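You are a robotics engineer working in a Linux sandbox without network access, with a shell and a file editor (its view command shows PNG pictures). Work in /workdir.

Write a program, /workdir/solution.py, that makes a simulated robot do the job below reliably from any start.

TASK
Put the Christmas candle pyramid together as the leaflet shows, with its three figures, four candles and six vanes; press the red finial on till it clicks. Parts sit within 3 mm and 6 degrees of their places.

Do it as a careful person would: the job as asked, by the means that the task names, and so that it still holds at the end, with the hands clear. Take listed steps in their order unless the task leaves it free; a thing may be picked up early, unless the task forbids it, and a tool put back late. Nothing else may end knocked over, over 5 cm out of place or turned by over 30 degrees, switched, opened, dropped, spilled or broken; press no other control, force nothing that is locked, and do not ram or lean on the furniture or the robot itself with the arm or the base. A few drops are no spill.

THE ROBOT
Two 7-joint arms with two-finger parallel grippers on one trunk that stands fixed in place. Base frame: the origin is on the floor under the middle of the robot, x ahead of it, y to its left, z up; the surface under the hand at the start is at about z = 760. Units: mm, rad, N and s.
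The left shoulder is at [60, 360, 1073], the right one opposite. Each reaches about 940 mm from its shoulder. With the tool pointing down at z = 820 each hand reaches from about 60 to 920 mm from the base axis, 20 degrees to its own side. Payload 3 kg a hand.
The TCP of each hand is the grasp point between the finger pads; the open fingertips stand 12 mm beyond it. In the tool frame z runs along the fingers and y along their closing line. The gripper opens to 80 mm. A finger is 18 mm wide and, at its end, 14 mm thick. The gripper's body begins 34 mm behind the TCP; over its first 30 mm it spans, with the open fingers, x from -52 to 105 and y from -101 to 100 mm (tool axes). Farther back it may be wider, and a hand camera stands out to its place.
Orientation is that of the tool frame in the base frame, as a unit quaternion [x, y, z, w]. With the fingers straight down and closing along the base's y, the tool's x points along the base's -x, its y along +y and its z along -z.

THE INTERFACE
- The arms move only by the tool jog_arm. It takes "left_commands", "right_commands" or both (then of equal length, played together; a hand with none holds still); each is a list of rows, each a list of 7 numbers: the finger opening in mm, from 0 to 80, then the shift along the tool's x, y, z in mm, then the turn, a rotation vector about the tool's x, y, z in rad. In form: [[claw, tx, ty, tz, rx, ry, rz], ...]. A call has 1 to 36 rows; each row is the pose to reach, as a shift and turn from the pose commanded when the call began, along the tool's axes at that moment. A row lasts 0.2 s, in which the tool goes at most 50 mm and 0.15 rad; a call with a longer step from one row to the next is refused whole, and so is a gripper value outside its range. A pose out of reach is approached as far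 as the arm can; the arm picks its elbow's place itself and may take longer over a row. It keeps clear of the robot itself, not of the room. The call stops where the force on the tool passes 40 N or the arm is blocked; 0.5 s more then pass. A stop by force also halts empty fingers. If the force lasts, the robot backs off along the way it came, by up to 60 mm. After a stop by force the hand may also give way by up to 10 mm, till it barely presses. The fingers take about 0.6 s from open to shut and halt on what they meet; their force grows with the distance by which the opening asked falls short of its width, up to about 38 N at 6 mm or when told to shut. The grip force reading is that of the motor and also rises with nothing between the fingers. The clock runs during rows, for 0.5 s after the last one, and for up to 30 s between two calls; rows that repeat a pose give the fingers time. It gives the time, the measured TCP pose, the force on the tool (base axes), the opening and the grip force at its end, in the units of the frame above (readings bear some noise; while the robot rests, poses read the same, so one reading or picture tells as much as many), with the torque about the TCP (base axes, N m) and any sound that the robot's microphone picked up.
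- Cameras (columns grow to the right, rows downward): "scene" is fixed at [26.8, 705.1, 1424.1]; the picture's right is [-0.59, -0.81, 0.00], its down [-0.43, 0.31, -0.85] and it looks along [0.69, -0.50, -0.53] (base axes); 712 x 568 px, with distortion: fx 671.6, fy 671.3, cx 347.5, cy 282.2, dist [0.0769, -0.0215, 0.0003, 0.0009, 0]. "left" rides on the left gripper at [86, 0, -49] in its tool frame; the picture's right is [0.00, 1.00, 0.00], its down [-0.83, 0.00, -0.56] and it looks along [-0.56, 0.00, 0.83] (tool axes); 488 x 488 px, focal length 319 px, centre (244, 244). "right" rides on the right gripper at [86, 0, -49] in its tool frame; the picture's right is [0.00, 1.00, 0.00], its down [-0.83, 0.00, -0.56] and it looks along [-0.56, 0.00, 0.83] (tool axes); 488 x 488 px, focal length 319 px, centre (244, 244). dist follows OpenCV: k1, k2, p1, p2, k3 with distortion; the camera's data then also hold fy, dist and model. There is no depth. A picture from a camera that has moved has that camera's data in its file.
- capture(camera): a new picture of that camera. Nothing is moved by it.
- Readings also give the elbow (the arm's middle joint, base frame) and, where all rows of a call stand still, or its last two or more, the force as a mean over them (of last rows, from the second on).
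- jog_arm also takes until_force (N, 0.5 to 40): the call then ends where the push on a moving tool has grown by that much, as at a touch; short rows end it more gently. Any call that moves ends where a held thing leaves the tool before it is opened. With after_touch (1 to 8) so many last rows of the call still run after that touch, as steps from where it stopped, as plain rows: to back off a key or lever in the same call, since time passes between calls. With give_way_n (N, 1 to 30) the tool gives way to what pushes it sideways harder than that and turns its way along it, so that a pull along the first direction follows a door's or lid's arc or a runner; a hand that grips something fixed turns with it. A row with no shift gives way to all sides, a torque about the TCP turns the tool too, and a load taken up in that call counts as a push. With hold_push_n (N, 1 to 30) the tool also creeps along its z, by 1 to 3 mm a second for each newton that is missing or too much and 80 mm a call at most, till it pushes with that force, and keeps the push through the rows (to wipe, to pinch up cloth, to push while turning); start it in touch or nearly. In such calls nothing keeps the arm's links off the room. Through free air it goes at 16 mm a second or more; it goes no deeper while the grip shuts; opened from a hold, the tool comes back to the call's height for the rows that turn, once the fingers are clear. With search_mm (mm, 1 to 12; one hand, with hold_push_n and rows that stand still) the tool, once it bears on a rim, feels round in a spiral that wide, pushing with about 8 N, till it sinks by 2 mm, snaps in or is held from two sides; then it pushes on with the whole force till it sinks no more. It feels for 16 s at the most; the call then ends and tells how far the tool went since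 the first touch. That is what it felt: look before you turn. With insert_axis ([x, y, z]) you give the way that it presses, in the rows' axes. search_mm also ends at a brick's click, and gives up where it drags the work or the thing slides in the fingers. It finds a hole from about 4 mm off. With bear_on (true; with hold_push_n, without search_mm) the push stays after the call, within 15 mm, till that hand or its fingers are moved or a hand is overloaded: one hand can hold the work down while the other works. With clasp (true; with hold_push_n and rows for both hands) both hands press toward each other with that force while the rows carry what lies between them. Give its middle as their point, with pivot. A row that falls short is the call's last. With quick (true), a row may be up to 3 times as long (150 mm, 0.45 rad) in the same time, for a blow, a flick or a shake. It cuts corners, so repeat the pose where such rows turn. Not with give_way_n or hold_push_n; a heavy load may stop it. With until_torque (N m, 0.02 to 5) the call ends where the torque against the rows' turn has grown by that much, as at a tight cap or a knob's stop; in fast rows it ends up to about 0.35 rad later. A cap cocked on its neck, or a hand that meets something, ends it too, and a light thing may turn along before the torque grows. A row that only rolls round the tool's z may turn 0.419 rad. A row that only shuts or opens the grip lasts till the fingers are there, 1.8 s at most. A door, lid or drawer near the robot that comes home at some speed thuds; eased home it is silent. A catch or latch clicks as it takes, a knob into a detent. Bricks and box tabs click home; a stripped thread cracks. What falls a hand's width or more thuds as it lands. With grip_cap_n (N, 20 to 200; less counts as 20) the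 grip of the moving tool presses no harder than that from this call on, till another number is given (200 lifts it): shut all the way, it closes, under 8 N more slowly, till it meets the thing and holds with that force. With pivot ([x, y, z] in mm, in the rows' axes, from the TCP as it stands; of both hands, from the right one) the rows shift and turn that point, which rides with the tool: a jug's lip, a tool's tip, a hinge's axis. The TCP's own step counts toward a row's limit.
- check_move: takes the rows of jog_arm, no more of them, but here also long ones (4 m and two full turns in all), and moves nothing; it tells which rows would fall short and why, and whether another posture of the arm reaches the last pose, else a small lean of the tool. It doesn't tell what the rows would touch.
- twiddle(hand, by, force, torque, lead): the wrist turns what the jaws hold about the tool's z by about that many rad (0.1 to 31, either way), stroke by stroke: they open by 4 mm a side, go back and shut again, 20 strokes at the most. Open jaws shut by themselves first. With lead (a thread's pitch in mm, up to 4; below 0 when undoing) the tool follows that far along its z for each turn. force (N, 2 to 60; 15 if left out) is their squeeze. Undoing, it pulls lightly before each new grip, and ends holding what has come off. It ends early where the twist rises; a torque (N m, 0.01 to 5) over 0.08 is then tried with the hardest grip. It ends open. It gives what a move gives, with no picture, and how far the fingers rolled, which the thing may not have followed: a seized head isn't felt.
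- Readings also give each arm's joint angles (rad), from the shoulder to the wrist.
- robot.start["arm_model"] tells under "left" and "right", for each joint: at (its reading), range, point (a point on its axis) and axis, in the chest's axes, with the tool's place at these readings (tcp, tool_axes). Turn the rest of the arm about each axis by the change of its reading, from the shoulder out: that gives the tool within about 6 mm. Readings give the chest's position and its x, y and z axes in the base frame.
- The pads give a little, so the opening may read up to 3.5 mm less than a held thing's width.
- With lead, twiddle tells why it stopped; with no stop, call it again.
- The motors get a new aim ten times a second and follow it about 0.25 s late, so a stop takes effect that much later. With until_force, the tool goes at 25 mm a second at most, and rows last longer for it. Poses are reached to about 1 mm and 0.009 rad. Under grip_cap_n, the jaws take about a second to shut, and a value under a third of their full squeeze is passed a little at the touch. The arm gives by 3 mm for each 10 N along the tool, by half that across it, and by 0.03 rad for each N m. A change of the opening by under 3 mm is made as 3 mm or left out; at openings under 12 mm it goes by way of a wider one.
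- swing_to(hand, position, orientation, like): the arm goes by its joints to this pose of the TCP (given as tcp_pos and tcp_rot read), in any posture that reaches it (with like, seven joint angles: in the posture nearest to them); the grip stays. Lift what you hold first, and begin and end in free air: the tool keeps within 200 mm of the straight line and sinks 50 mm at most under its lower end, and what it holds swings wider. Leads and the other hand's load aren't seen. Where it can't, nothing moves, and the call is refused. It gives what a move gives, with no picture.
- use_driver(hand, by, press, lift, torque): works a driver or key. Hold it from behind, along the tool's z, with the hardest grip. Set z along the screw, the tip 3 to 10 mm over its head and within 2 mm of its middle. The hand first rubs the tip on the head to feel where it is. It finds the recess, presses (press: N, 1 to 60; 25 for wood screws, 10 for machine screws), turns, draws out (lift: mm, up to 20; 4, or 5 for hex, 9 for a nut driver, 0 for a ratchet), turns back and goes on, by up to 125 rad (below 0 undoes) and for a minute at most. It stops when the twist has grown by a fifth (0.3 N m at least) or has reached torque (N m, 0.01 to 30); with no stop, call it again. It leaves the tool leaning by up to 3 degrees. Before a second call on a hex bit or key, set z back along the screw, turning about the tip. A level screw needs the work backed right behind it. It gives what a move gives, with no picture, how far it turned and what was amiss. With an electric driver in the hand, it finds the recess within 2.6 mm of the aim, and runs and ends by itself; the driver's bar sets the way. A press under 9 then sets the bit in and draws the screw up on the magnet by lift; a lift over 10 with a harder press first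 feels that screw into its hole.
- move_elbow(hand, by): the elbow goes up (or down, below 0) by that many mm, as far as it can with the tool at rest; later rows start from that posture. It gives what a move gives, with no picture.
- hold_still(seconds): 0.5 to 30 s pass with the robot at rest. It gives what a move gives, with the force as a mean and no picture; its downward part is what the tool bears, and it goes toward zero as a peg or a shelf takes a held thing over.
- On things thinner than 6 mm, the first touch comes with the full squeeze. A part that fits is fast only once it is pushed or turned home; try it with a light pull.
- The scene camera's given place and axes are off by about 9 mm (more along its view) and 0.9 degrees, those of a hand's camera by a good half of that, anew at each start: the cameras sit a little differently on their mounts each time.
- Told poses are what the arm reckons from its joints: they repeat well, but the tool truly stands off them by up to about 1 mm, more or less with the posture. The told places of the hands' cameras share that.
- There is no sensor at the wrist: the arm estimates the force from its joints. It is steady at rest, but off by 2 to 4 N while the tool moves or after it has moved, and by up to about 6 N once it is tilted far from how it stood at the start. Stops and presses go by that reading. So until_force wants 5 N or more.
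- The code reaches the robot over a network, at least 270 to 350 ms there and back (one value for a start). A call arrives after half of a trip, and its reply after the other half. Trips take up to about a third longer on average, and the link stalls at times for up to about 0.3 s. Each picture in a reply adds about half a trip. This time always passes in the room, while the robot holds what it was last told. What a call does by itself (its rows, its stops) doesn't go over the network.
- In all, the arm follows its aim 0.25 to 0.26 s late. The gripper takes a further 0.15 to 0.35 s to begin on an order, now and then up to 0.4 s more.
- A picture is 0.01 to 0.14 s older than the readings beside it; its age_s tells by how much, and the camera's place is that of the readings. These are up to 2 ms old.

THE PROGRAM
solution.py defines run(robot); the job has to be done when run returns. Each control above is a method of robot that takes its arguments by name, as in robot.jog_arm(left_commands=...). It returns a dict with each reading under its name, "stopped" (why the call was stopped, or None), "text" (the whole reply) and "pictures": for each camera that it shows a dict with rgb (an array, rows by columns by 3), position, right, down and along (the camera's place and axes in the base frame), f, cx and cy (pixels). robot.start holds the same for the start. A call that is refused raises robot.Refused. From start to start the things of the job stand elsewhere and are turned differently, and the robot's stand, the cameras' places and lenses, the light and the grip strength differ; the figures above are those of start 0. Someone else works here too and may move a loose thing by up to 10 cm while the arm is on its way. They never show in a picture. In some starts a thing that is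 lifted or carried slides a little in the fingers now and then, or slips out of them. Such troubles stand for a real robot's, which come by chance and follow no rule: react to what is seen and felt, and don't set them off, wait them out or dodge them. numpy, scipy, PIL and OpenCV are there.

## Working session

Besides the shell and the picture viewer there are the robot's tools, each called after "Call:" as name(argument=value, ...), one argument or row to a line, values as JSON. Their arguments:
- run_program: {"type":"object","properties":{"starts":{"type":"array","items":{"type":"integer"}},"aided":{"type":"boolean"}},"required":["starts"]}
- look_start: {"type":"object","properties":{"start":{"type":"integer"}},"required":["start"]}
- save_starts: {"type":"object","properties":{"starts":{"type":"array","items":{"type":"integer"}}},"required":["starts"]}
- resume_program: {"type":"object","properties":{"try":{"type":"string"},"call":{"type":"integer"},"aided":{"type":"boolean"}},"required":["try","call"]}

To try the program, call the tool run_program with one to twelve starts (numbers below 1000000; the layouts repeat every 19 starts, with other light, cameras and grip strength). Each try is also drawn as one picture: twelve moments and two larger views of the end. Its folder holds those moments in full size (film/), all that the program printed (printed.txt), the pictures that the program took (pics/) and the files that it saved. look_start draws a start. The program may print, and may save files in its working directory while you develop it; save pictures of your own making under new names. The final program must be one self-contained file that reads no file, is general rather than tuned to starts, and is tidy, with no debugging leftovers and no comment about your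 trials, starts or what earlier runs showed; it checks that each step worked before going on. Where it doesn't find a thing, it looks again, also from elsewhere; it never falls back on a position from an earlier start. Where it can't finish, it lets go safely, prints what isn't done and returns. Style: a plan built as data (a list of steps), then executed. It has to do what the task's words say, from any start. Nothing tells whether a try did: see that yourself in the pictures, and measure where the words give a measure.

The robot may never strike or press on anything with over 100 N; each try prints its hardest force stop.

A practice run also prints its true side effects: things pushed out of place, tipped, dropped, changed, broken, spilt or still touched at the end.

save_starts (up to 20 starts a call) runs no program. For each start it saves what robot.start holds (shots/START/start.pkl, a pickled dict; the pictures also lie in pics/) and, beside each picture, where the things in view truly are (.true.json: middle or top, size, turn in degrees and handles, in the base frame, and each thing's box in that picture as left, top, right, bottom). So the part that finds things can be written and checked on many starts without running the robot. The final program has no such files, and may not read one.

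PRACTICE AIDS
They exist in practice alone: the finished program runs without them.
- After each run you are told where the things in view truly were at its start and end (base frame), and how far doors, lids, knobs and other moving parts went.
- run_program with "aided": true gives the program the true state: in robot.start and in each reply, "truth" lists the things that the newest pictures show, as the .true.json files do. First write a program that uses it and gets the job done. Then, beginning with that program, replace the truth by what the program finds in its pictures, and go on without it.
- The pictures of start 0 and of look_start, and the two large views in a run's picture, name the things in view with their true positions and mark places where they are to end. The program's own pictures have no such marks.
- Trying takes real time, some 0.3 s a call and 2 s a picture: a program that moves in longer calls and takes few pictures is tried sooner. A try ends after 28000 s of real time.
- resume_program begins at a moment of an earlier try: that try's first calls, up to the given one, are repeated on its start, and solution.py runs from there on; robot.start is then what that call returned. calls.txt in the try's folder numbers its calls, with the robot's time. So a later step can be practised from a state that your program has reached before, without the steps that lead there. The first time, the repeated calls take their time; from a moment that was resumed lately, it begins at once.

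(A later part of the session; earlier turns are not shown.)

```bash
cd /workdir && cat src/h_plan.py
```

```text
# ---------------------------------------------------------------- choosing arms and grips

HAND_OVER = 4.0
HOVER = 3.5
MEETING_SPOTS = list(itertools.product((590, 640), (-180, -60, 60, 180, 300), (880, 990)))


def openings(grip):
    return [min(80.0, max(13.0, grip.span + spare)) for spare in (16, 10, 6)]


def crowding(gap):
    return 2.5 / (gap + 0.8) if gap > 0 else np.inf


def shunning(thing, tools):
    """The cost of tool poses that are like those at which something has gone wrong with the thing."""
    cost = np.zeros(tools.shape[:-2])
    for miss in thing.misses:
        alike = np.abs(np.einsum('...ij,ij->...j', tools[..., :3, :3], miss.tool[:3, :3]))[..., 1:].min(-1) > 0.93
        cost += 3 * (alike & (np.linalg.norm(tools[..., :3, 3] - miss.tool[:3, 3], axis=-1) < 12))
    return cost


class Hold:
    """An arm's grip on a thing at some pose, and how the hand gets there and away.

    The open hand passes the gate. With the thing it passes the pose straight above, and the outlet."""

    def __init__(self, arm, thing, grip, pose, tool, joints):
        self.arm, self.thing, self.grip, self.pose, self.tool, self.joints = arm, thing, grip, pose, tool, joints
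        self.opening = self.gate = self.above = self.outlet = None

    def find_opening(self, space):
        """Finds how wide the fingers may open here; gives the cost."""
        if space.hand_gap(self.tool, openings(self.grip)[-1], True, 1) < 0 or space.arm_gap(self.arm.side, self.joints) < 3:
            return np.inf
        space = Space(space.bodies + [(self.thing.shape, self.pose)])
        cost, self.opening = min((crowding(space.hand_gap(self.tool, opening, reach=10)) + 0.35 * k, opening)
                                 for k, opening in enumerate(openings(self.grip)))
        return cost

    def find_gate(self, space):
        """Finds the way for the open hand, if there is one."""
        space = Space(space.bodies + [(self.thing.shape, self.pose)])
        self.gate = way_out(space, self.arm.side, self.tool, self.joints, self.opening, least=40)
        return self.gate

    def find_outlet(self, space, rise=None):
        """Finds the way for the hand with the thing in it, which first rises so far or else till it is free."""
        load = apply(inv(self.grip.settled), self.thing.shape.skin(4))
        if space.gap(apply(self.tool, load), reach=0) < space.gap(apply(self.pose, self.thing.shape.skin(4)), reach=0) - 6:
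            return None
        for height in np.arange(3, 60, 3) if rise is None else np.linspace(0, rise, 6)[1:]:
            self.above = shift(0, 0, height) @ self.tool
            if space.hand_gap(self.above, self.grip.width, reach=3) < 0:
                return None
            if rise is None and space.gap(apply(self.above, load), reach=5) > 2:
                break
        self.outlet = way_out(space, self.arm.side, self.above, self.joints, self.grip.width, load)
        return self.outlet

    def bodies(self):
        """The room that the arm needs for all this."""
        stations = [(self.tool, self.joints), self.gate] + [self.outlet] * bool(self.outlet)
        return [body for tool, joints in stations for body in arm_bodies(self.arm.side, joints, tool, self.opening)]


class Holds:
    """An arm's grips on a thing at any of some poses. A cost is only a lower bound until that hold is checked."""

    def __init__(self, bodies, arm, thing, poses, grips, rise=None, penalties=0.0, spins=None):
        self.space, self.arm, self.thing, self.grips, self.rise, self.checked = Space(bodies), arm, thing, grips, rise, {}
        finer = (0, 2.5, 5, 7.5) if thing.kind.round and len(grips) == 1 else (0,)
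        spins = spins or [spin @ turn('z', angle) for spin in thing.kind.spins for angle in finer]
        self.poses = np.array([pose @ spin for pose in poses for spin in spins])
        self.tools = self.poses @ np.array([grip.pose for grip in grips])[:, None]
        tools = self.tools.reshape(-1, 4, 4)
        likely = (within_reach(arm.side, tools) & self.space.screen(tools, 0, 2)).reshape(len(grips), -1)
        self.joints, self.costs = np.zeros((*likely.shape, 7)), np.full(likely.shape, np.inf)
        self.joints[likely], self.costs[likely] = postures(arm.side, self.tools[likely], samples=48)
        self.costs = (0.5 * self.costs + np.repeat(np.broadcast_to(penalties, len(poses)), len(spins))
                      + np.array([[grip.cost / 2 + sum(miss.grip is grip for miss in thing.misses)] for grip in grips])
                      + shunning(thing, self.tools))
        if rise:
            self.costs += np.maximum(np.degrees(np.arccos(np.clip(-self.tools[..., 2, 2], -1, 1))) - thing.kind.lean, 0) / 4

    def best(self, g):
        """The best hold with a grip, or None if checking has changed the costs."""
        k = self.costs[g].argmin()
        hold = self.checked.get((g, k))
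        if hold is None:
            hold = self.checked[g, k] = Hold(self.arm, self.thing, self.grips[g], self.poses[k], self.tools[g, k],
                                             self.joints[g, k])
            self.costs[g, k] += hold.find_opening(self.space)
            return None
        if not hold.outlet and not (hold.find_gate(self.space) and hold.find_outlet(self.space, self.rise)):
            self.costs[g, k] = np.inf
            return None
        return hold


class InHand:
    """A hold that an arm already has."""

    def __init__(self, arm, thing, grip):
        self.arm, self.thing, self.grips, self.costs = arm, thing, [grip], np.zeros((1, 1))

    def best(self, _):
        return self


@functools.lru_cache(maxsize=None)
def offerings(side):
    """Tool poses over the table at which an arm can easily offer a thing, with their joint angles and costs."""
    tools = np.array([shift(*spot) @ turn('z', azimuth) @ turn('y', slope) @ turn('z', roll) for spot in MEETING_SPOTS
                      for azimuth in range(0, 360, 20) for slope in range(70, 171, 20) for roll in range(0, 360, 30)])
    tools = tools[(tools[:, 2, :3] @ KNUCKLES.T).min(1) + tools[:, 2, 3] > TABLE + 70]
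    joints, costs = postures(side, tools, samples=24)
    costs = 0.5 * costs + (tools[:, 2, 3] - 880) / 300 + (640 - tools[:, 0, 3]) / 200
    best = np.argsort(costs)[:6000:3]
    return tools[best], joints[best], costs[best]


class Meetings:
    """The ways to pass a thing from one of some grips to any grip of the other hand; costs are as with Holds."""

    def __init__(self, bodies, source, taker):
        self.bodies, self.source, self.taker, self.thing = bodies, source, taker, source.thing
        self.costs = np.full((len(source.grips), len(self.thing.kind.grips)), HAND_OVER)
        self.screened, self.checked = {}, {}

    def best(self, a, b):
        """The giver's hold and the taker's, or None if checking has changed the costs."""
        if (a, b) in self.checked:
            return self.checked[a, b]
        kind, given = self.thing.kind, self.source.grips[a]
        spins = np.array(kind.spins[::3 if kind.round else 1])
        if a not in self.screened:
            tools = inv(given.pose) @ spins @ np.array([grip.pose for grip in kind.grips])[:, None]
            probes = np.array([np.vstack([KNUCKLES] + [(x, y, z) for x in (-8, 8) for z in (10, -5, -25) for y in
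                                                       np.multiply((-1, 1), grip.width / 2 + 8)]) for grip in kind.grips])
            points = np.einsum('gsij,gpj->gspi', tools[..., :3, :3], probes) + tools[..., None, :3, 3]
            gaps = hand_shape(round(given.width + 4)).gap(points.reshape(-1, 3), 12).reshape(points.shape[:3]).min(2)
            self.screened[a] = np.where(gaps > 2, np.minimum(gaps, 12) - tools[..., 2, 2], -np.inf)
            self.costs[a, gaps.max(1) <= 2] = np.inf
            return None
        cost, self.checked[a, b] = min(
            (self.meet(given, kind.grips[b], spins[k]) for k in np.argsort(-self.screened[a][b])[:2]
             if self.screened[a][b, k] > 0), key=lambda found: found[0])
        self.costs[a, b] += cost
        return None

    def meet(self, given, taken, spin):
        """The cost of passing between two grips, and the two holds."""
        giver, relative = self.source.arm, inv(given.pose) @ spin @ taken.pose
        if Space([(hand_shape(round(given.width)), np.eye(4))]).hand_gap(relative, openings(taken)[-1], reach=5) < 0.5:
            return np.inf, None
        tools, joints, costs = offerings(giver.side)
        others, efforts = postures(self.taker.side, tools @ relative, samples=24)
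        costs = costs + shunning(self.thing, tools)
        space, load, tries = Space(self.bodies), apply(inv(given.pose), self.thing.shape.skin(6)), 0
        for k in np.argsort(costs + 0.5 * efforts)[:150]:
            if efforts[k] == np.inf or tries == 3:
                break
            if (space.lets_pass(giver.side, joints[k], given.width, load)
                    and space.lets_pass(self.taker.side, others[k], taken.width)):
                pose, tries = tools[k] @ inv(given.pose), tries + 1
                give = Hold(giver, self.thing, given, pose, tools[k], joints[k])
                take = Hold(self.taker, self.thing, taken, pose @ spin, tools[k] @ relative, others[k])
                spaces = [Space(self.bodies + arm_bodies(hold.arm.side, hold.joints, hold.tool, hold.grip.width))
                          for hold in (take, give)]
                cost = give.find_opening(spaces[0]) + take.find_opening(spaces[1])
                if cost < np.inf and give.find_gate(spaces[0]) and take.find_gate(spaces[1]):
                    return cost / 2 + max(0.0, costs[k] + 0.5 * efforts[k] - 2) / 2, (give, take)
        return np.inf, None


def buried(bench, thing):
    """Does another loose part lie over the thing?"""
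    others = [(other.shape, other.pose) for other in bench.things if other is not thing and other.kind.grips]
    points = apply(thing.pose, thing.shape.skin(4))
    gaps = [Space(others).gap(points + height * UP, reach=3) for height in (0, 4, 8, 14, 22, 32)]
    return min(gaps) < min(gaps[0], 0) - 0.5


def search(ways, limit=30.0):
    """The cheapest of some ways, each as sources, meetings (or None) and targets; it checks as little as it can.

    Gives its cost and the holds for picking the thing up, for handing it over (or None) and for putting it in."""

    def cheapest(source, meetings, target):
        first, last = source.costs.min(1), target.costs.min(1)
        if meetings is None:
            return (first + last).min(), (first + last).argmin(), (first + last).argmin()
        totals = first[:, None] + meetings.costs + last
        return totals.min(), *np.unravel_index(totals.argmin(), totals.shape)

    queue = [(0.0, k) for k in range(len(ways))] + [(limit, -1)]
    while queue[0][0] < limit:
        k = heapq.heappop(queue)[1]
        (source, meetings, target), (cost, a, b) = ways[k], cheapest(*ways[k])
        if cost <= queue[0][0]:
            pick = source.best(a)
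            put = pick and (isinstance(target, Relay) or target.best(b))
            passing = put and meetings and meetings.best(a, b)
            if put and (not meetings or passing and target.best(b)):
                return cost, pick, passing, target.best(b)
        heapq.heappush(queue, (cost, k))
    return None


def present_hold(thing):
    return InHand(thing.parent, thing, Grip(inv(thing.pose) @ thing.parent.pose, thing.parent.width + 1))


def choose(bench, things, seats, rise, penalties=0.0):
    """The best way to bring one of the things to one of the seats, straight down from so high."""
    bodies, held = bench.bodies(things if len(things) == 1 else ()), things[0].parent in bench.arms
    sources = [present_hold(things[0])] if held else [
        Holds(bench.bodies([thing]), arm, thing, [thing.pose], thing.kind.grips, None, 6 * buried(bench, thing))
        for thing in things for arm in bench.arms]
    places = {arm: Holds(bodies, arm, things[0], seats, sources[0].grips if arm is things[0].parent else things[0].kind.grips,
                         rise, penalties) for arm in bench.arms}
    return search([(source, None, places[source.arm]) for source in sources]
                  + [(source, Meetings(bodies, source, bench.other(source.arm)), places[bench.other(source.arm)])
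                     for source in sources])


class Relay:
    """The grips of an arm from which the other one can take a thing back and put it in; costs are as with Holds."""

    def __init__(self, bodies, arm, places):
        self.bodies, self.arm, self.places, self.checked = bodies, arm, places, {}
        self.costs = np.array([[grip.cost / 2] for grip in places.grips])

    def best(self, g):
        if g not in self.checked:
            source = InHand(self.arm, self.places.thing, self.places.grips[g])
            self.checked[g] = search([(source, Meetings(self.bodies, source, self.places.arm), self.places)], 14.0)
            self.costs[g] += 0 if self.checked[g] else np.inf
        return self.checked[g]


def choose_relay(bench, thing, seats, rise):
    """A way to give a held thing to the other hand so that this one can take it back with a better grip."""
    source, bodies, other = present_hold(thing), bench.bodies(), bench.other(thing.parent)
    places = Holds(bodies, source.arm, thing, seats, thing.kind.grips, rise)
    return search([(source, Meetings(bodies, source, other), Relay(bodies, other, places))])


PAD_ZONE = np.array([(-8.85, 8.85), (-5.1, 12.0)])


def slants(thing, count):
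    """Random tool poses from above, each with some point of the thing between its pads."""
    tools = np.tile(np.eye(4), (count, 1, 1))
    angles = RANDOM.uniform((0, 115, -35), (360, 245, 35), (count, 3))
    tools[:, :3, :3] = Rotation.from_euler('ZYX', angles, degrees=True).as_matrix()
    tools[:, :3, 3] = (RANDOM.choice(apply(thing.pose, thing.shape.skin(1.5)), count)
                       - np.einsum('nij,nj->ni', tools[:, :3, :3], RANDOM.uniform((-5, 0, 0), (5, 0, 10), (count, 3))))
    return tools


def rough_grips(thing, tools):
    """The grips that these tool poses give: where the pads meet opposite spots, or a thin plate that they square up."""
    poses, skin = inv(thing.pose) @ tools, thing.shape.skin(1.5)
    points = ((skin - poses[:, None, :3, 3]) @ poses[:, :3, :3]).astype(np.float32)
    across, y = points[..., ::2], points[..., 1]
    depth = np.minimum(across - PAD_ZONE[:, 0], PAD_ZONE[:, 1] - across).min(2)
    high, low = np.where(depth > 0, y, -99).max(1), np.where(depth > 0, y, 99).min(1)
    span, y = high - low, y - (high + low)[:, None] / 2

    def mean(values, chosen):
        return np.einsum('np,npk->nk', chosen / np.maximum(chosen.sum(1, keepdims=True), 1), values)

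    touching = [(depth > 0) & (side * y > span[:, None] / 2 - 0.7) for side in (1, -1)]
    slope = np.linalg.norm(mean(across, touching[0]) - mean(across, touching[1]), axis=1) / np.maximum(span, 1)
    firm = np.min([np.where(spots, depth, 0).max(1) for spots in touching], axis=0)
    centre = mean(points, depth > 0)
    spread = (points - centre[:, None]) * (depth > 0)[..., None]
    sizes, axes = np.linalg.eigh(spread.transpose(0, 2, 1) @ spread / np.maximum((depth > 0).sum(1), 1)[:, None, None])
    normals = axes[:, :, 0] * np.sign(axes[:, 1:2, 0])
    skew = np.degrees(np.arccos(np.minimum(normals[:, 1], 1)))
    fouled = ((np.abs(across[..., 0]) < 11) & (across[..., 1] < -5.1) & (np.abs(y) > span[:, None] / 2 + 4)).any(1)
    thin, grips = (sizes[:, 0] < 1.1) & (sizes[:, 1] > 5) & (skew < 42), []
    for k in np.flatnonzero(~fouled & (span < 68) & (thin | (slope < 0.4) & (firm > 2.5) & (span > 5))):
        pose, lever = poses[k] @ shift(0, (high[k] + low[k]) / 2), np.linalg.norm(poses[k, :3, 3] - thing.shape.middle)
        if thin[k]:
            square = from_vector(np.r_[centre[k], unit(np.cross((0, 1, 0), normals[k])) * np.radians(skew[k])])
            grips.append(Grip(pose, 1.9, 3 * (skew[k] / 40) ** 2 + 20 / sizes[k, 1], span[k],
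                              poses[k] @ square @ shift(-centre[k, 0], 0, -centre[k, 2])))
        else:
            grips.append(Grip(pose, span[k], 2 + 12 * slope[k] + 10 / firm[k] + lever / 40))
    return grips


def choose_any(bench, things):
    """The best hold for just picking one of the things up; the harder that is, the more grips are tried."""
    for count in (0, 4000, 40000, 400000):
        sources = []
        for thing, arm in itertools.product(things, bench.arms):
            bodies, grips = bench.bodies([thing]), thing.kind.grips
            if count:
                tools = slants(thing, count)
                tools = tools[within_reach(arm.side, tools)]
                tools = tools[Space(bodies).screen(tools, 14, 1)][:12000]
                grips = [grip for k in range(0, len(tools), 200) for grip in rough_grips(thing, tools[k:k + 200])]
            if grips:
                sources.append(Holds(bodies, arm, thing, [thing.pose], grips, None, 6 * buried(bench, thing),
                                     [np.eye(4)] if count else None))
        while sources:
            source = min(sources, key=lambda source: source.costs.min())
            if source.costs.min() > (6 if count < 40000 else 10 if count == 40000 else 30):
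                break
            hold = source.best(source.costs.min(1).argmin())
            if hold:
                return hold
    return None


def choose_crank(bench, host, degrees):
    """The best hold on a thing in the host for turning that by so much, and the holds along the way."""
    riders = [thing for thing in bench.things if thing.parent is host]
    fixed = bench.bodies(riders + [host])
    sources = [Holds(bench.bodies([rider]), arm, rider, [rider.pose], rider.kind.grips)
               for rider in riders for arm in bench.arms if not arm.held]
    moves = [host.pose @ turn('z', angle) @ inv(host.pose) for angle in np.linspace(0, degrees, int(abs(degrees) / 6) + 2)]
    while True:
        source = min(sources, key=lambda source: source.costs.min())
        if source.costs.min() > 12:
            raise Trouble(f'there is no way to turn the {host.kind.name}')
        g, k = np.unravel_index(source.costs.argmin(), source.costs.shape)
        arc = [source.best(g)]
        if not arc[0]:
            continue
        source.costs[g, k], (hold,) = np.inf, arc
        for move in moves[1:]:
            (joints,), (cost,) = postures(hold.arm.side, move @ hold.tool, arc[-1].joints)
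            if (cost > 6 or np.abs(joints - arc[-1].joints).max() > 0.35
                    or Space(fixed).hand_gap(move @ hold.tool, hold.opening, reach=3) < 1):
                break
            arc.append(Hold(hold.arm, hold.thing, hold.grip, move @ hold.pose, move @ hold.tool, joints))
        else:
            space = Space(fixed + [(thing.shape, moves[-1] @ thing.pose) for thing in riders + [host] if thing is not hold.thing])
            if arc[-1].find_opening(space) < np.inf and arc[-1].find_gate(space):
                return hold, arc


def free_spots(bench, thing, lay):
    """Poses in which a thing could lie so on the table or a mat, well clear of all else, the handiest first."""
    mats, middle = bench.all_of(MAT), bench.all_of(BASE)[0].middle
    others = Space([(other.shape, other.pose) for other in bench.things if other is not thing and other.kind is not MAT])
    yaws, found = [0] if thing.kind.round and lay[2, 2] > 0.99 else range(0, 360, 45), []
    for x, y, yaw in itertools.product((600, 640, 680), range(-420, 421, 60), yaws):
        pose = shift(x, middle[1] + y, TABLE) @ turn('z', yaw) @ shift(*-apply(lay, thing.shape.middle)[:2]) @ lay
        points = apply(pose, thing.shape.skin(12))
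        over = np.min([mat.shape.gap(apply(inv(mat.pose), points * (1, 1, 0) + (0, 0, TABLE + 5))) for mat in mats], axis=0)
        if (over.max() < -4 or over.min() > 8) and points[:, 0].min() > NEAR + 25:
            pose = shift(0, 0, 10 * (over.max() < 0)) @ pose
            room = others.gap(apply(pose, thing.shape.skin(12)), reach=70)
            if room > 25:
                found.append((abs(middle[1] + y) / 300 - room / 40, len(found), pose))
    return [pose for _, _, pose in sorted(found)]


@contextlib.contextmanager
def supposing(thing, parent, pose):
    """Lets a thing be somewhere else while a plan is tried out."""
    before = dict(vars(thing))
    thing.put(parent, pose)
    try:
        yield
    finally:
        vars(thing).update(before)


def ways_down(bench, thing):
    """Ways to set a held thing down, each unlike those before."""
    for lay in thing.kind.lays:
        spots = free_spots(bench, thing, lay)
        for _ in range(8):
            way = spots and choose(bench, [thing], spots[:60], HOVER, np.arange(len(spots[:60])) / 30)
            if not way:
                spots = spots[60:]
                continue
            yield way
            down = way[3].pose
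            spots = [spot for spot in spots if distance(spot, down) > 130
                     or apart(thing.kind, shift(*down[:3, 3] - spot[:3, 3]) @ spot, down) > 5]


def choose_detour(bench, thing, seats, rise):
    """A way to set a held thing down so that it can then be taken to one of the seats."""
    for way in ways_down(bench, thing):
        with supposing(thing, None, way[3].pose):
            if choose(bench, [thing], seats, rise):
                return way
    return None
```

```bash
cd /workdir && cat src/i_work.py
```

```text
# ---------------------------------------------------------------- picking up, handing over and putting in

IN_HAND = (1.5, 0.3, 1.5, 1.5, 3, 1.5)
SEATED = (0.5, 0.5, 0.5, 0.5, 0.5, 3)
GLIMPSED = 0.15
BACKLASH = 1.3


def agreement(pictures, things):
    """The share of the things' edges that the pictures bear out; inner edges that don't show count for little."""
    found, sought = 0.0, 10.0
    for picture, shape, chain in sightings_of(pictures, things):
        _, pixels, normals = visible_edges(picture, shape, chain)
        if len(pixels):
            offset, clear = edge_offsets(picture, pixels, normals, 1.5)
            matched = clear * np.exp(-(offset / 1.1) ** 2)
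            inner = picture.sample([pixels + 4 * normals, pixels - 4 * normals], outline_mask(picture, [(shape, chain)])).all(0)
            found, sought = found + matched.sum(), sought + np.where(inner, 0.3 + 0.7 * matched, 1).sum()
    return found / sought


def sightings_of(pictures, things):
    return [(picture, shape, chain) for picture in pictures for shape, chain in picture.covers
            if any(chain[-1] is thing.rest for thing in things)]


def refit(pictures, things, arms=(), loosely=1.0, reach=3):
    """Corrects the poses of the things, and of the arms, by the pictures.

    Tells how well the first thing agrees with them, along with those of the others that sit on it."""
    free = [thing.play.trust(np.multiply(thing.slack, loosely if thing is things[0] else 1)) for thing in things]
    free += [arm.chain[0].trust((0.6, 0.1)) for arm in arms]
    fit(sightings_of(pictures, things), [each for each in (10, 8, 6, 4, 3, 2, 1.5, 1.5) if each <= reach])
    for guess in free:
        guess.trust(None)
    return agreement(pictures, [thing for thing in things if things[0] in (thing, thing.parent)])


def track(pictures, things, arms=(), nudges=()):
    """Refits the first of the things, which may have moved a little, e.g. by one of the nudges; else it is lost."""
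    guesses, same = [thing.play for thing in things] + [arm.chain[0] for arm in arms], np.eye(4)
    before, start, results = [guess.pose for guess in guesses], things[0].pose, []
    for loosely, reach, nudge in [(1, 3, same), (1, 6, same), (3, 10, same)] + [(2, 10, nudge) for nudge in nudges]:
        for guess, pose in zip(guesses, [before[0] @ nudge] + before[1:]):
            guess.pose = pose
        share = refit(pictures, things, arms, loosely, reach)
        share -= min(0.05, apart(things[0].kind, start, things[0].pose) / 200)
        results.append((share, [guess.pose for guess in guesses]))
        if len(results) > 1 and max(result[0] for result in results) > 0.7:
            break
    share, poses = max(results, key=lambda result: result[0])
    for guess, pose in zip(guesses, poses if share > things[0].plainness else before):
        guess.pose = pose
    if share <= things[0].plainness:
        raise Lost(things[0])


SLIDES = [shift(x, 0, z) @ turn('y', angle) for x, z, angle in (
    (6, 0, 0), (-6, 0, 0), (0, 0, 12), (0, 0, -12), (0, 6, 0), (0, -6, 0), (0, 12, 0), (0, 0, 25), (0, 0, -25))]
TWISTS = [turn('z', angle) for angle in (8, -8, 16, -16, 25, -25)]


@contextlib.contextmanager
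def trying(*holds):
    """If something goes wrong with these holds, others are preferred from then on."""
    try:
        yield
    except Trouble:
        holds[0].thing.misses += holds
        raise


def make_room(bench, hold):
    """Parks the other arm if it is in the way of a hold."""
    other = bench.other(hold.arm)
    if not Space(hold.bodies()).lets_pass(other.side, other.joints, other.width, bench.load(other)):
        bench.park(other)


def close_in(bench, hold, offset, helpers=()):
    """Brings the open hand from the gate round the thing, steering by pictures, and shuts it."""
    arm, thing, grip = hold.arm, hold.thing, hold.grip
    if arm.opening > hold.opening + 8:
        bench.clear_off(arm)
        arm.go(opening=hold.opening)
    bench.travel(arm, *hold.gate)
    pictures, away = [bench.look(helper) for helper in helpers], unit(hold.gate[0][:3, 3] - hold.tool[:3, 3])
    for back in (22, 0):
        pictures.append(bench.look(arm))
        track(pictures, [thing], [arm] if helpers else [])
        tool = thing.pose @ offset
        if distance(tool, hold.tool) > 7 or angle_between(tool, hold.tool) > 10:
            arm.line((hold.gate[0], 10))
            raise Trouble(f'the {thing.kind.name} lies otherwise than planned for')
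        arm.go((shift(*back * away) @ tool, 9 if back else 5), opening=hold.opening, **{} if back else {'until_force': 10})
    short = distance(arm.pose, tool)
    if short < 4:
        arm.go(opening=0.0)
    if short >= 4 or not max(0.7, grip.width - 4.5) < arm.width < grip.span + 3:
        width = arm.width
        let_go(hold)
        raise Trouble(f'the fingers stopped {short:.0f} mm short and {width:.0f} mm wide at the {thing.kind.name}')
    arm.held = thing
    thing.put(arm, arm.pose @ inv(grip.settled), arm.pose, IN_HAND)


def check_hold(bench, arm, nudges=()):
    track([bench.look(arm)], [arm.held], nudges=list(nudges) + SLIDES)


def pick(bench, hold):
    arm = hold.arm
    make_room(bench, hold)
    close_in(bench, hold, inv(hold.thing.pose) @ hold.tool)
    arm.line((shift(*hold.above[:3, 3] - hold.tool[:3, 3]) @ arm.pose, 4), (hold.outlet[0], 12))
    check_hold(bench, arm, [inv(hold.grip.pose) @ hold.grip.settled])


def let_go(hold):
    """Opens the hand and draws it back to the gate."""
    arm, away = hold.arm, hold.gate[0][:3, 3] - hold.tool[:3, 3]
    arm.held = None
    arm.line((shift(*12 * unit(away)) @ arm.pose, 5), (shift(*away) @ arm.pose, 12), opening=hold.opening)


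def hand_over(bench, give, take):
    offset = inv(give.pose) @ take.tool
    make_room(bench, give)
    bench.travel(give.arm, give.tool, give.joints)
    close_in(bench, take, offset, [give.arm])
    let_go(give)
    check_hold(bench, take.arm)


def misfit(thing, seat):
    """How far a thing is from a seat, in mm and degrees, and the spin of it that fits best."""
    spin = min(thing.kind.spins, key=lambda spin: angle_between(thing.pose, seat @ spin))
    if thing.kind.round:
        spin = spin @ turn('z', yaw_of(inv(seat @ spin) @ thing.pose))
    return distance(thing.pose, seat @ spin), angle_between(thing.pose, seat @ spin), spin


def seat_in(thing, host, seat, exactly=False):
    """From now on the thing rides on its host."""
    thing.put(host, seat if exactly else thing.pose @ inv(misfit(thing, seat)[2]), seat, SEATED)


def press_home(arm):
    """Pushes the held thing straight down, harder and harder, till it clicks; tells whether it did."""
    start, clicked = arm.pose, False
    for depth in (11, 17, 24, 32):
        stopped = arm.go((shift(0, 0, -depth) @ start, 1.0), yields=50, until_force=30)
        clicked = any(sound in arm.reply['text'].partition('heard')[2] for sound in ('snap', 'click'))
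        if clicked or stopped:
            break
    arm.go((arm.pose, 3), yields=50)
    return clicked


def place(bench, hold, step, host):
    """Lines the held thing up over its seat while the other camera watches, lowers it in and lets go."""
    arm, thing, watcher, (base,) = hold.arm, hold.thing, bench.other(hold.arm), bench.all_of(BASE)
    goal, lags = inv(host.pose) @ hold.pose, []
    seat = min(step.seats, key=lambda seat: np.linalg.norm(apply(seat, thing.shape.middle) - apply(goal, thing.shape.middle)))
    mouth = apply(host.pose @ seat, (0, 0, step.mouth))
    beside = [other for other in bench.things if other is not host and other.parent and other.parent not in bench.arms
              and (other.kind in step.guides or other.shape.gap(apply(inv(other.pose), [mouth]))[0] < 15)]

    def pose_at(height, guide=None):
        pose = host.pose @ shift(0, 0, height) @ goal
        if guide:
            axis = bench.all_of(guide)[0].pose
            pose[:3, 3] = apply(axis, (0, 0, (pose[2, 3] - axis[2, 3]) / axis[2, 2]))
        return pose

    def tool_at(height, guide=None):
        return pose_at(height, guide) @ inv(thing.pose) @ arm.pose

    def measure():
        pictures = [bench.look(arm), bench.look(watcher)]
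        track(pictures, [thing, host] + beside, bench.arms, SLIDES)
        return pictures

    def line_up(height, guide, lead):
        for _ in range(5):
            arm.line(*lead, (shift(1, 1, 4) @ tool_at(height, guide), 5), (tool_at(height + 1.5, guide), 2),
                     (tool_at(height, guide), 2), until_force=10)
            measure()
            lags.append(to_vector(inv(arm.told) @ arm.aim))
            arm.lag, lead = arm.told @ from_vector(np.mean(lags, axis=0)) @ inv(arm.told), []
            entry = apply(inv(goal) @ seat, (0, 0, step.mouth - step.depth - HOVER))
            off = apply(thing.pose, entry) - apply(pose_at(height, guide), entry)
            if np.linalg.norm(off[:2]) < step.within and abs(off[2]) < 1 and misfit(thing, host.pose @ seat)[1] < 0.8:
                return

    make_room(bench, hold)
    bench.travel(arm, *hold.outlet)
    skin = apply(shift(0, 0, step.depth + HOVER) @ hold.pose, thing.shape.skin(12))
    points = np.vstack([square_round(mouth, 8), square_round(mouth, 4), skin[np.linspace(0, len(skin) - 1, 8).astype(int)]])
    bench.watch(watcher, points, 150, [hold.tool @ CAMERA], hold.bodies(), [thing, host], 30)
    if agreement(measure(), [base]) < GLIMPSED and host is base:
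        raise Lost(base)
    for guide, height in step.guides.items():
        line_up(height + HOVER, guide, [(tool_at(step.rise, guide), 9)])
        arm.go((tool_at(height - 6, guide), 1.5), until_force=7)
    lead = []
    for _ in range(step.tries):
        line_up(step.depth + HOVER, None, lead)
        arm.go((tool_at(max(step.depth - 3, 0)), 1.5), (tool_at(min(step.depth, 3) / 2), 4), (tool_at(-1.0), 1.2),
               until_force=7)
        measure()
        gap = misfit(thing, host.pose @ seat)[0]
        if gap <= step.short + step.snap and (not step.snap or press_home(arm)):
            break
        lead = [(shift(0, 0, step.depth + HOVER - gap) @ arm.pose, 3)]
    else:
        arm.line(*lead, (tool_at(step.rise + 3), 4), (hold.outlet[0], 12))
        raise Trouble(f'the {thing.kind.name} stopped {gap:.1f} mm short')
    seat_in(thing, host, host.pose @ seat, bool(step.snap))
    let_go(hold)
    measure()


def put_down(bench, hold):
    """Lays the held thing on the table."""
    arm, thing = hold.arm, hold.thing
    make_room(bench, hold)
    bench.travel(arm, *hold.outlet)
    check_hold(bench, arm)
    tool = hold.pose @ inv(thing.pose) @ arm.pose
    arm.line((shift(0, 0, HOVER + 2) @ tool, 8))
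    arm.go((shift(0, 0, -1) @ tool, 1.2), until_force=6)
    thing.put(None, thing.pose)
    let_go(hold)
    track([bench.look(arm)], [thing])


def riders_of(bench, host):
    return [thing for thing in bench.things if thing.parent is host]


def turn_by(bench, host, degrees):
    """Turns the turntable or the hub about the spindle, by a thing that sits in it."""
    degrees += BACKLASH * np.sign(degrees)
    hold, arc = choose_crank(bench, host, degrees)
    arm, rider = hold.arm, hold.thing
    seated = (host, rider.play, rider.rest, rider.slack)
    with trying(hold):
        make_room(bench, hold)
        make_room(bench, arc[-1])
        close_in(bench, hold, inv(rider.pose) @ hold.tool)
        rider.parent, rider.play, rider.rest, rider.slack = seated
        arm.held, start, tool = None, host.pose, arm.pose
        arm.go(*[(start @ turn('z', angle) @ inv(start) @ tool, 6) for angle in np.linspace(0, degrees, len(arc))[1:]],
               until_force=12)
        host.put(host.parent, start @ turn('z', yaw_of(arm.pose @ inv(tool))), start, host.slack)
        let_go(arc[-1])
        track([bench.look(arm)], [host] + riders_of(bench, host), [arm], TWISTS)
```

```bash
cd /workdir && cat src/j_job.py src/z_dev.py
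```

```text
# ---------------------------------------------------------------- the job

class Put:
    """Parts of some kind go straight down into the seats of their host, so deep.

    A part has to be lined up within so many mm; mouth is the height over the seat at which it is watched.
    It may end so many mm short and degrees askew, and needs a firm push over the last mm of its snap.
    Before that it may have to pass over guides, each at some height, from as high as rise."""

    def __init__(self, kind, host, seats, depth, within, mouth=None, askew=4.5, snap=0.0, guides=None, rise=None):
        self.kind, self.host, self.seats, self.depth, self.within = kind, host, seats, depth, within
        self.mouth, self.guides, self.rise = mouth or depth + 3, guides or {}, rise or depth + HOVER
        self.askew, self.snap, self.short, self.tries = askew, snap, 2.3, 3
        self.name, self.needed, self.patience = f'put a {kind.name} on the {host.name}', True, 6 + 2 * len(seats)

    def occupants(self, bench):
        """Each seat in the base frame, and the part that is in it or None."""
        host = bench.all_of(self.host)[0]
        return [(seat, next((thing for thing in riders_of(bench, host) if thing.kind is self.kind and
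                             np.linalg.norm(apply(seat, thing.shape.middle) - thing.middle) < 19), None))
                for seat in host.pose @ np.array(self.seats)]

    def free_seats(self, bench):
        return [seat for seat, thing in self.occupants(bench) if not thing]

    def loose(self, bench):
        return [thing for thing in bench.all_of(self.kind) if not thing.parent]

    def fits(self, thing, seat):
        gap, angle, _ = misfit(thing, seat)
        return gap <= self.short and angle <= self.askew

    def check(self, bench):
        """A part that seems to sit badly is looked at again; it counts as loose while it does."""
        for seat, thing in [] if self.snap else self.occupants(bench):
            if thing and not self.fits(thing, seat):
                track(look_closer(bench, thing.middle, 30, 170, but=[thing]), [thing])
                if not self.fits(thing, seat):
                    thing.put(None, thing.pose)
                    raise Trouble('the {} sits {:.1f} mm and {:.0f} degrees off'.format(thing.kind.name, *misfit(thing, seat)))
            for other in [] if thing else self.loose(bench):
                if self.fits(other, seat):
                    seat_in(other, bench.all_of(self.host)[0], seat)

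    def choose(self, bench, things):
        """The best way to a free seat; those that are easy to reach are saved for the awkward parts that come last."""
        seats, middle = self.free_seats(bench), bench.all_of(BASE)[0].middle
        ease = [1.5 + 1.5 * unit((seat[:3, 3] - middle)[:2]) @ (-0.77, 0.64) for seat in seats]
        return choose(bench, things, seats, self.rise, np.subtract(ease, min(ease)))

    def turn_host(self, bench, things):
        """Turns the hub if that brings a free seat to where it can be reached; tells whether it did."""
        host = bench.all_of(self.host)[0]
        for degrees in (60, -60, 120, -120, 180) if self.host is HUB and riders_of(bench, host) else ():
            with supposing(host, host.parent, host.pose @ turn('z', degrees)):
                way = self.choose(bench, things)
            if way:
                turn_by(bench, host, np.clip(degrees, -60, 60))
                return True
        return False

    def fetch(self, bench):
        """Picks up a part; one that sits badly in a seat comes first."""
        things, seats = self.loose(bench), self.free_seats(bench)
        things = [thing for thing in things if any(distance(thing.pose, seat) < 20 for seat in seats)] or things
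        way = self.choose(bench, things)
        if way or not self.turn_host(bench, things):
            hold = way[1] if way else choose_any(bench, things)
            if not hold:
                raise Lost(RANDOM.choice(things), 'cannot be picked up as it seems to lie')
            with trying(hold):
                pick(bench, hold)

    def deliver(self, bench, thing):
        """Puts the held part in, or else passes it on or lays it down for a better grip."""
        way, seats = self.choose(bench, [thing]), self.free_seats(bench)
        if way and not way[2]:
            with trying(way[3]):
                return place(bench, way[3], self, bench.all_of(self.host)[0])
        for detour in (choose_relay, choose_detour) if self.kind is VANE else (choose_detour, choose_relay):
            way = way or detour(bench, thing, seats, self.rise)
        if way:
            with trying(*way[2] or way[3:]):
                hand_over(bench, *way[2]) if way[2] else put_down(bench, way[3])
        elif not self.turn_host(bench, [thing]):
            set_down(bench, thing.parent)
            raise Trouble(f'there is no way to {self.name}')

    def advance(self, bench):
        """Does the next thing toward this step; tells whether it is done."""
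        self.check(bench)
        if not self.free_seats(bench):
            return True
        held = [arm.held for arm in bench.arms if arm.held]
        self.deliver(bench, held[0]) if held else self.fetch(bench)
        return False


class Turn:
    """The turntable or the hub is turned to stand as the leaflet shows it."""

    def __init__(self, kind):
        self.kind, self.name, self.needed, self.patience = kind, f'turn the {kind.name} as drawn', False, 2

    def advance(self, bench):
        host, base = bench.all_of(self.kind)[0], bench.all_of(BASE)[0]
        degrees = min((yaw_of(inv(host.pose @ spin) @ base.pose) for spin in self.kind.spins), key=abs)
        if abs(degrees) > 2.5:
            turn_by(bench, host, np.clip(degrees, -60, 60))
        return abs(degrees) <= 2.5


class LookOver:
    """The whole pyramid is looked at from both sides, so that the later steps can put right what has shifted."""

    name, needed, patience = 'look the pyramid over', False, 1

    def advance(self, bench):
        pictures = []
        for arm in bench.arms:
            bench.park(bench.other(arm))
            for height, elevation in ((50, 20), (190, 45)):
                points = square_round(bench.all_of(BASE)[0].middle + height * UP, 60)
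                bench.watch(arm, points, 280, [picture.pose for picture in pictures], but=bench.things, elevation=elevation)
                pictures.append(bench.look(arm))
        for host in bench.all_of(TURNTABLE) + bench.all_of(HUB):
            with contextlib.suppress(Lost):
                track(pictures, [host] + riders_of(bench, host), nudges=TWISTS)
        for thing in list(bench.things):
            if thing.parent and thing.kind in (SPRUCE, BEAR, CANDLE, VANE):
                try:
                    track(pictures, [thing])
                except Lost:
                    find_again(bench, thing)
        return True


FIGURE_SEATS = [recess @ shift(0, 0, -6) @ turn('z', 90) for recess in RECESSES]
PUT_SPRUCES = [Put(SPRUCE, TURNTABLE, [seat], depth=6, within=0.3) for seat in FIGURE_SEATS[1:]]
PUT_BEAR = Put(BEAR, TURNTABLE, FIGURE_SEATS[:1], depth=6, within=0.3, askew=5)
PUT_CANDLES = [Put(CANDLE, BASE, [CUPS[k] @ shift(0, 0, 0.8)], depth=13.2, within=0.6) for k in (0, 3, 2, 1)]
PUT_VANES = Put(VANE, HUB, SLOTS, depth=14.7, within=0.5, mouth=3, askew=7.5)
PLAN = [
    Put(TURNTABLE, BASE, [shift(0, 0, 22) @ turn('z', 120)], depth=0, within=0.5),
    Put(SPINDLE, BASE, [shift(0, 0, 6)], depth=46, within=0.9),
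    *PUT_SPRUCES,
    Turn(TURNTABLE),
    PUT_BEAR,
    *[Put(PILLAR, BASE, [seat @ shift(0, 0, -11)], depth=11, within=0.6) for seat in PILLAR_HOLES],
    Put(BEAM, BASE, [shift(0, 0, 148)], depth=11, within=0.3, guides={SPINDLE: 30}, rise=70),
    *PUT_CANDLES,
    Put(HUB, SPINDLE, [shift(0, 0, 172.4)], depth=35.6, within=0.45),
    PUT_VANES,
    Put(FINIAL, SPINDLE, [shift(0, 0, 199)], depth=9, within=0.35, snap=2),
    LookOver(),
    *PUT_SPRUCES, PUT_BEAR, *PUT_CANDLES, PUT_VANES,
    Turn(HUB),
    Turn(TURNTABLE),
]
ANY_HEIGHT = (0, 10, 18, 25, 33)


def set_down(bench, arm):
    """Lays down what a hand holds: as planned if there is a way, and else as it hangs, till it touches."""
    thing = arm.held
    for way in itertools.islice(ways_down(bench, thing), 4):
        if not way[2]:
            with contextlib.suppress(Trouble):
                return put_down(bench, way[3])
    if arm.held:
        tools = np.array([shift(*spot[:2, 3], TABLE + 130) @ turn('z', yaw) @ DOWN
                          for spot in free_spots(bench, thing, thing.kind.lays[0])[:24] for yaw in (0, 90, -90)])
        joints, costs = postures(arm.side, tools)
        best = np.argmin(costs + np.arange(len(costs)) / 20)
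        bench.travel(arm, tools[best], joints[best])
        arm.go((shift(0, 0, -125) @ tools[best], 4), until_force=6)
        arm.held = None
        thing.put(None, thing.pose)
        arm.go((tools[best], 10), opening=min(80.0, arm.width + 25))


def find_in_hand(bench, arm):
    """Looks from all sides at a thing that has moved in the fingers; tells whether it was made out."""
    bench.clear_off(arm)
    swings = [turn('y', angle) @ slide for angle in (0, 50, -50, 90, -90) for slide in SLIDES[:2] + SLIDES[4:6]]
    with contextlib.suppress(Trouble):
        pictures = bench.look_round(bench.other(arm), square_round(arm.pose[:3, 3], 25), 170, 2, [arm.held], 20)
        track(pictures + [bench.look(arm)], [arm.held], bench.arms, SLIDES + swings)
        return True
    return False


def find_again(bench, thing):
    """Searches for a thing in the hand that held it, else where it was last seen, and else all round that place."""
    arm = thing.parent if thing.parent in bench.arms else None
    if arm and arm.width > 0.7:
        if find_in_hand(bench, arm):
            return
        set_down(bench, arm)
    elif arm:
        arm.held = None
    else:
        before = thing.pose
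        with contextlib.suppress(Lost):
            track(look_closer(bench, thing.middle, thing.shape.radius, max(170, 2 * thing.shape.radius), but=[thing]), [thing])
            thing.plainness *= 0.85 if apart(thing.kind, before, thing.pose) < 4 else 1
            return
    middle, slack = thing.middle, thing.slack if thing.kind is BASE else LOOSE
    thing.put(None, thing.pose)
    place_in_list = bench.things.index(thing)
    pictures = look_closer(bench, np.r_[middle[:2], TABLE + 20], 100, 280, 3)
    bench.things.remove(thing)
    for picture in pictures:
        picture.covers = [cover for cover in picture.covers if cover[1][-1] is not thing.rest]
    try:
        (found,) = seek(bench, pictures, thing.kind, 1, middle[:2] - 140, middle[:2] + 140,
                        None if thing.kind is BASE else ANY_HEIGHT)
        bench.things.remove(found)
        thing.put(None, found.pose, slack=slack)
    finally:
        bench.things.insert(place_in_list, thing)
        colour_maps.cache_clear()


def carry_out(bench, step):
    """Works at a step till it is done; what is lost on the way is searched for."""
    troubles, lost = 0, None
    for _ in range(12 * step.patience):
        try:
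            if lost:
                find_again(bench, lost)
            lost = None
            if step.advance(bench):
                return
        except Trouble as trouble:
            print(f'{step.name}: {trouble}')
            troubles += 4 if lost else 1
            lost = trouble.thing if isinstance(trouble, Lost) else lost
            if troubles > step.patience:
                break
    raise Trouble(f'it could not {step.name}')


def stand_back(bench):
    for arm in bench.arms:
        with contextlib.suppress(Trouble):
            if arm.held:
                set_down(bench, arm)
        with contextlib.suppress(Trouble):
            bench.park(arm)


def run(robot):
    bench, undone = Bench(robot), list(PLAN)
    try:
        survey(bench)
        for step in PLAN:
            with contextlib.suppress(*[] if step.needed else [Trouble]):
                carry_out(bench, step)
                undone.remove(step)
    except Trouble as trouble:
        print(f'Giving up: {trouble}')
    stand_back(bench)
    print('Not done: ' + '; '.join(step.name for step in undone) if undone else 'The pyramid is put together.')


# ================================================================ development only
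import io, os, pickle, time
np.set_printoptions(precision=2, suppress=True, linewidth=170)
KINDS = {k.name: k for k in list(globals().values()) if isinstance(k, Kind)}
NAMED = {n: globals()[n] for n in ('TABLE_TOP', 'BEYOND', 'UNSEEN', 'PAD', 'FINGER', 'PALM', 'FITTINGS')}


class Proxy:
    def __init__(self, robot, calls=0):
        self.__dict__.update(robot_=robot, calls=calls, start=robot.start, Refused=robot.Refused, last=robot.start)

    def __getattr__(self, name):
        def call(**kw):
            self.calls += 1
            reply = getattr(self.robot_, name)(**kw)
            if 'time' in reply: self.last = reply
            return reply
        return call


class Saver(pickle.Pickler):
    def persistent_id(self, o):
        if isinstance(o, Kind): return ('kind', o.name)
        if isinstance(o, Proxy) or type(o).__name__ == 'Fake': return ('robot', 0)
        if isinstance(o, Shape):
            for n, s in NAMED.items():
                if s is o: return ('named', n)
            for k in KINDS.values():
                if k.shape is o: return ('shape', k.name)


class Loader(pickle.Unpickler):
    def persistent_load(self, p):
        return {'kind': lambda: KINDS[p[1]], 'robot': lambda: self.robot, 'named': lambda: NAMED[p[1]],
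                'shape': lambda: KINDS[p[1]].shape._prepare()}[p[0]]()

    def find_class(self, module, name):
        return globals()[name] if name in globals() and isinstance(globals()[name], type) and 'numpy' not in module else super().find_class(module, name)


def save(obj, name):
    import sys, types
    mod = sys.modules.setdefault(__name__, types.ModuleType(__name__))
    for n, v in list(globals().items()):
        if isinstance(v, type) and getattr(v, '__module__', None) == __name__: setattr(mod, n, v)
    with open(name, 'wb') as f: Saver(f).dump(obj)


def restore(name, robot=None):
    with open(name, 'rb') as f:
        loader = Loader(f); loader.robot = robot
        out = loader.load()
        for t in (out[0] if type(out) is tuple else out).things: vars(t).setdefault('plainness', 0.47); t.misses = [m for m in vars(t).get('misses', []) if hasattr(m, 'tool')]
        return out


def pp(T): return '%s yaw %.1f tilt %.1f' % (T[:3, 3], yaw_of(T), tilt_of(T))


def overlay(p, items, size=488, full=True, pad=14):
    pts = [visible_edges(p, s, c, 900)[1] for s, c in items]
    P = np.vstack(pts + [np.zeros((0, 2))])
    if full or not len(pts[0]): lo = np.zeros(2); w = p.size.max()
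    else: Q = pts[0]; w = max((Q.max(0) - Q.min(0)).max() + 2 * pad, 150); lo = (Q.max(0) + Q.min(0)) / 2 - w / 2
    s = size / w
    im = cv2.warpAffine(np.ascontiguousarray(p.rgb.astype('u1')[..., ::-1]), np.array([[s, 0, -lo[0] * s], [0, s, -lo[1] * s]]), (size, size), flags=cv2.INTER_CUBIC)
    im = (255 * (im / 255.) ** 0.8).astype('u1')
    for q in (P - lo) * s: cv2.circle(im, tuple(int(round(v * 8)) for v in q), 6 if s > 2 else 2, (0, 255, 0), -1, cv2.LINE_AA, 3)
    return im


def sheet(ims, cols, name):
    ims = ims + [ims[0] * 0] * (-len(ims) % cols)
    cv2.imwrite(name, np.vstack([np.hstack(ims[i:i + cols]) for i in range(0, len(ims), cols)]))



import json, traceback
G = globals()
LOG = dict(shots=[], quiet=False, taken=[])


def desc(h):
    if isinstance(h, InHand): return 'inhand'
    z = h.tool[:3, 2]; g = inv(h.pose) @ h.tool
    return '%s[w%.0f o%.0f at %s lean %.0f az %.0f]' % (h.arm.side[0], h.grip.width, h.opening, np.round(g[:3, 3]).astype(int), np.degrees(np.arccos(np.clip(-z[2],-1,1))), np.degrees(np.arctan2(-z[1], -z[0])) % 360)


def vec(T): return np.array2string(to_vector(T) * [1, 1, 1, 57.3, 57.3, 57.3], precision=2, suppress_small=True, separator=' ')


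def instrument(robot, log):
    def say(*a): print('%4d %5.0fs' % (robot.calls, robot.last['time']), *a, file=log, flush=True)
    G['say'] = say
    def wrap(owner, name, after):
        get, put = (G.get, G.__setitem__) if owner is None else (lambda n: getattr(owner, n), lambda n, v: setattr(owner, n, v))
        f = get(name)
        if f is None: return
        def g(*a, **k):
            try: r = f(*a, **k)
            except Trouble as e: after(e, *a, **k); raise
            after(r, *a, **k); return r
        put(name, g)
    def on_call(r, arm, control, **k):
        if isinstance(r, Trouble): return say('  REFUSED', r)
        if control == 'capture': return
        rows = k.get(arm.side + '_commands', [])
        extra = [l for l in r['text'].splitlines() if any(w in l.lower() for w in ('sound', 'heard', 'click', 'thud', 'sank', 'touch'))]
        say('   ', arm.side[0], control, len(rows) or '', {a: b for a, b in k.items() if 'commands' not in a and a not in ('hand', 'position', 'like', 'orientation')} or '', 'tcp', np.array(r[arm.side + '_tcp_pos']), 'F', np.array(r[arm.side + '_force']), 'w', r[arm.side + '_grip_width'], 'STOP ' + str(r['stopped']) if r['stopped'] else '', *extra)
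    wrap(Arm, 'call', on_call)
    def on_refit(r, *a, **k): LOG['shares'].append(r)
    LOG['shares'] = []
    wrap(None, 'refit', on_refit)
    def on_track(r, pictures, things, *a, **k):
        t = things[0]; arm = t.parent if isinstance(t.parent, Arm) else None
        say('  track', t.kind.name, 'LOST' if r else '', np.round(np.max(LOG['shares'], 0), 2), 'n%d' % len(LOG['shares']), 'in hand ' + vec(t.play.pose) if arm else pp(t.pose), *(['on host', vec(inv(things[1].pose) @ t.pose)] if len(things) > 1 else []))
        LOG['shares'] = []
        for p in pictures[-2:]:
            im = overlay(p, [(s, c) for th in things for s, c in p.covers if c[-1] is th.rest], 390, False, 40)
            cv2.putText(im, '%d %s' % (robot.calls, t.kind.name), (4, 16), 0, 0.55, (0, 255, 255), 2); LOG['shots'].append(im)
    wrap(None, 'track', on_track)
    def on_choose(r, bench, things, *a, **k):
        if not r: return say('choose NONE', [pp(t.pose) for t in things])
        cost, src, passing, put = r
        say('choose', src.thing.kind.name, 'cost %.1f' % cost, pp(src.thing.pose), desc(src), '=> ' + desc(passing[1]) if passing else '', '->', desc(put))
    wrap(None, 'choose', on_choose)
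    wrap(None, 'choose_any', lambda r, *a: say('choose_any', r and (desc(r), pp(r.thing.pose), 'span %.0f skew %.0f cost %.1f' % (r.grip.span, angle_between(r.grip.pose, r.grip.settled), r.grip.cost))))
    wrap(None, 'press_home', lambda r, arm, *a: say('PRESS', r))
    def loud(*a, file=None, **k):
        import builtins
        builtins.print(*a, file=file, **k)
        if file is None: say('PRINT', *a)
    G['print'] = loud
    def on_look(r, bench, *a):
        LOG['taken'].append(r)
        if UNSEEN not in bench.fixed: del LOG['taken'][:-12]
    wrap(Bench, 'look', on_look)
    def on_seek(r, bench, pictures, kind, *a, **k):
        say('seek', kind.name, r if isinstance(r, Trouble) else [('%.2f' % t.score, np.round(t.middle).astype(int).tolist(), round(tilt_of(t.pose))) for t in r])
    wrap(None, 'seek', on_seek)


def run(robot):
    cfg = json.load(open('/workdir/dev.json'))
    robot = Proxy(robot); first = 0; t = time.time(); log = open('log.txt', 'w')
    instrument(robot, log)
    if cfg.get('from'):
        bench, robot.calls, first = restore('/workdir/runs/' + cfg['from'], robot)
        first = cfg.get('first', first)
        for a in bench.arms: a.robot = robot
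        if 'time' not in robot.last: robot.last = {'time': 0}
    else:
        bench = Bench(robot)
    def checkpoint(k):
        save((bench, robot.calls, k), 'ck%02d.pkl' % k); say('CHECKPOINT', k, 'call', robot.calls, 'real %.0f' % (time.time() - t))
    def flush(name):
        if LOG['shots']: sheet(LOG['shots'][:40], 5 if len(LOG['shots']) < 21 else 6, name)
        LOG['shots'] = []
    k = -1
    try:
        if not cfg.get('from'):
            try: survey(bench)
            finally:
                taken = LOG['taken']
                sheet([overlay(p, [(t.shape, t.chain) for t in bench.things], 330) for p in taken[4:]], 6, 'survey.png')
                if cfg.get('keep'):
                    for p in taken: p.rgb = p.rgb.astype('f2')
                    save((bench, taken), 'survey.pkl')
            taken = None
            checkpoint(0)
        if cfg.get('exec'): exec(open('/workdir/' + cfg['exec']).read(), dict(G, bench=bench, robot=robot))
        for k in range(first, min(len(PLAN), cfg.get('until', 99))):
            LOG['taken'] = []
            with contextlib.suppress(*[] if PLAN[k].needed else [Trouble]):
                if k not in cfg.get('skip', []): carry_out(bench, PLAN[k])
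            flush('step%02d.png' % k); checkpoint(k + 1)
        if cfg.get('until', 99) >= len(PLAN): stand_back(bench)
        print('ALL STEPS DONE')
    except Exception as e:
        print('FAILED at step', k, repr(e) if isinstance(e, Trouble) else traceback.format_exc()[-1500:])
    finally:
        flush('last.png')
        if k >= 0: save((bench, LOG['taken'][-30:]), 'last.pkl')
        import resource
        print('calls', robot.calls, 'sim', robot.last['time'], 'real %.0f' % (time.time() - t), 'cpu %.0f' % time.process_time(), 'MB', resource.getrusage(0).ru_maxrss // 1024)
```

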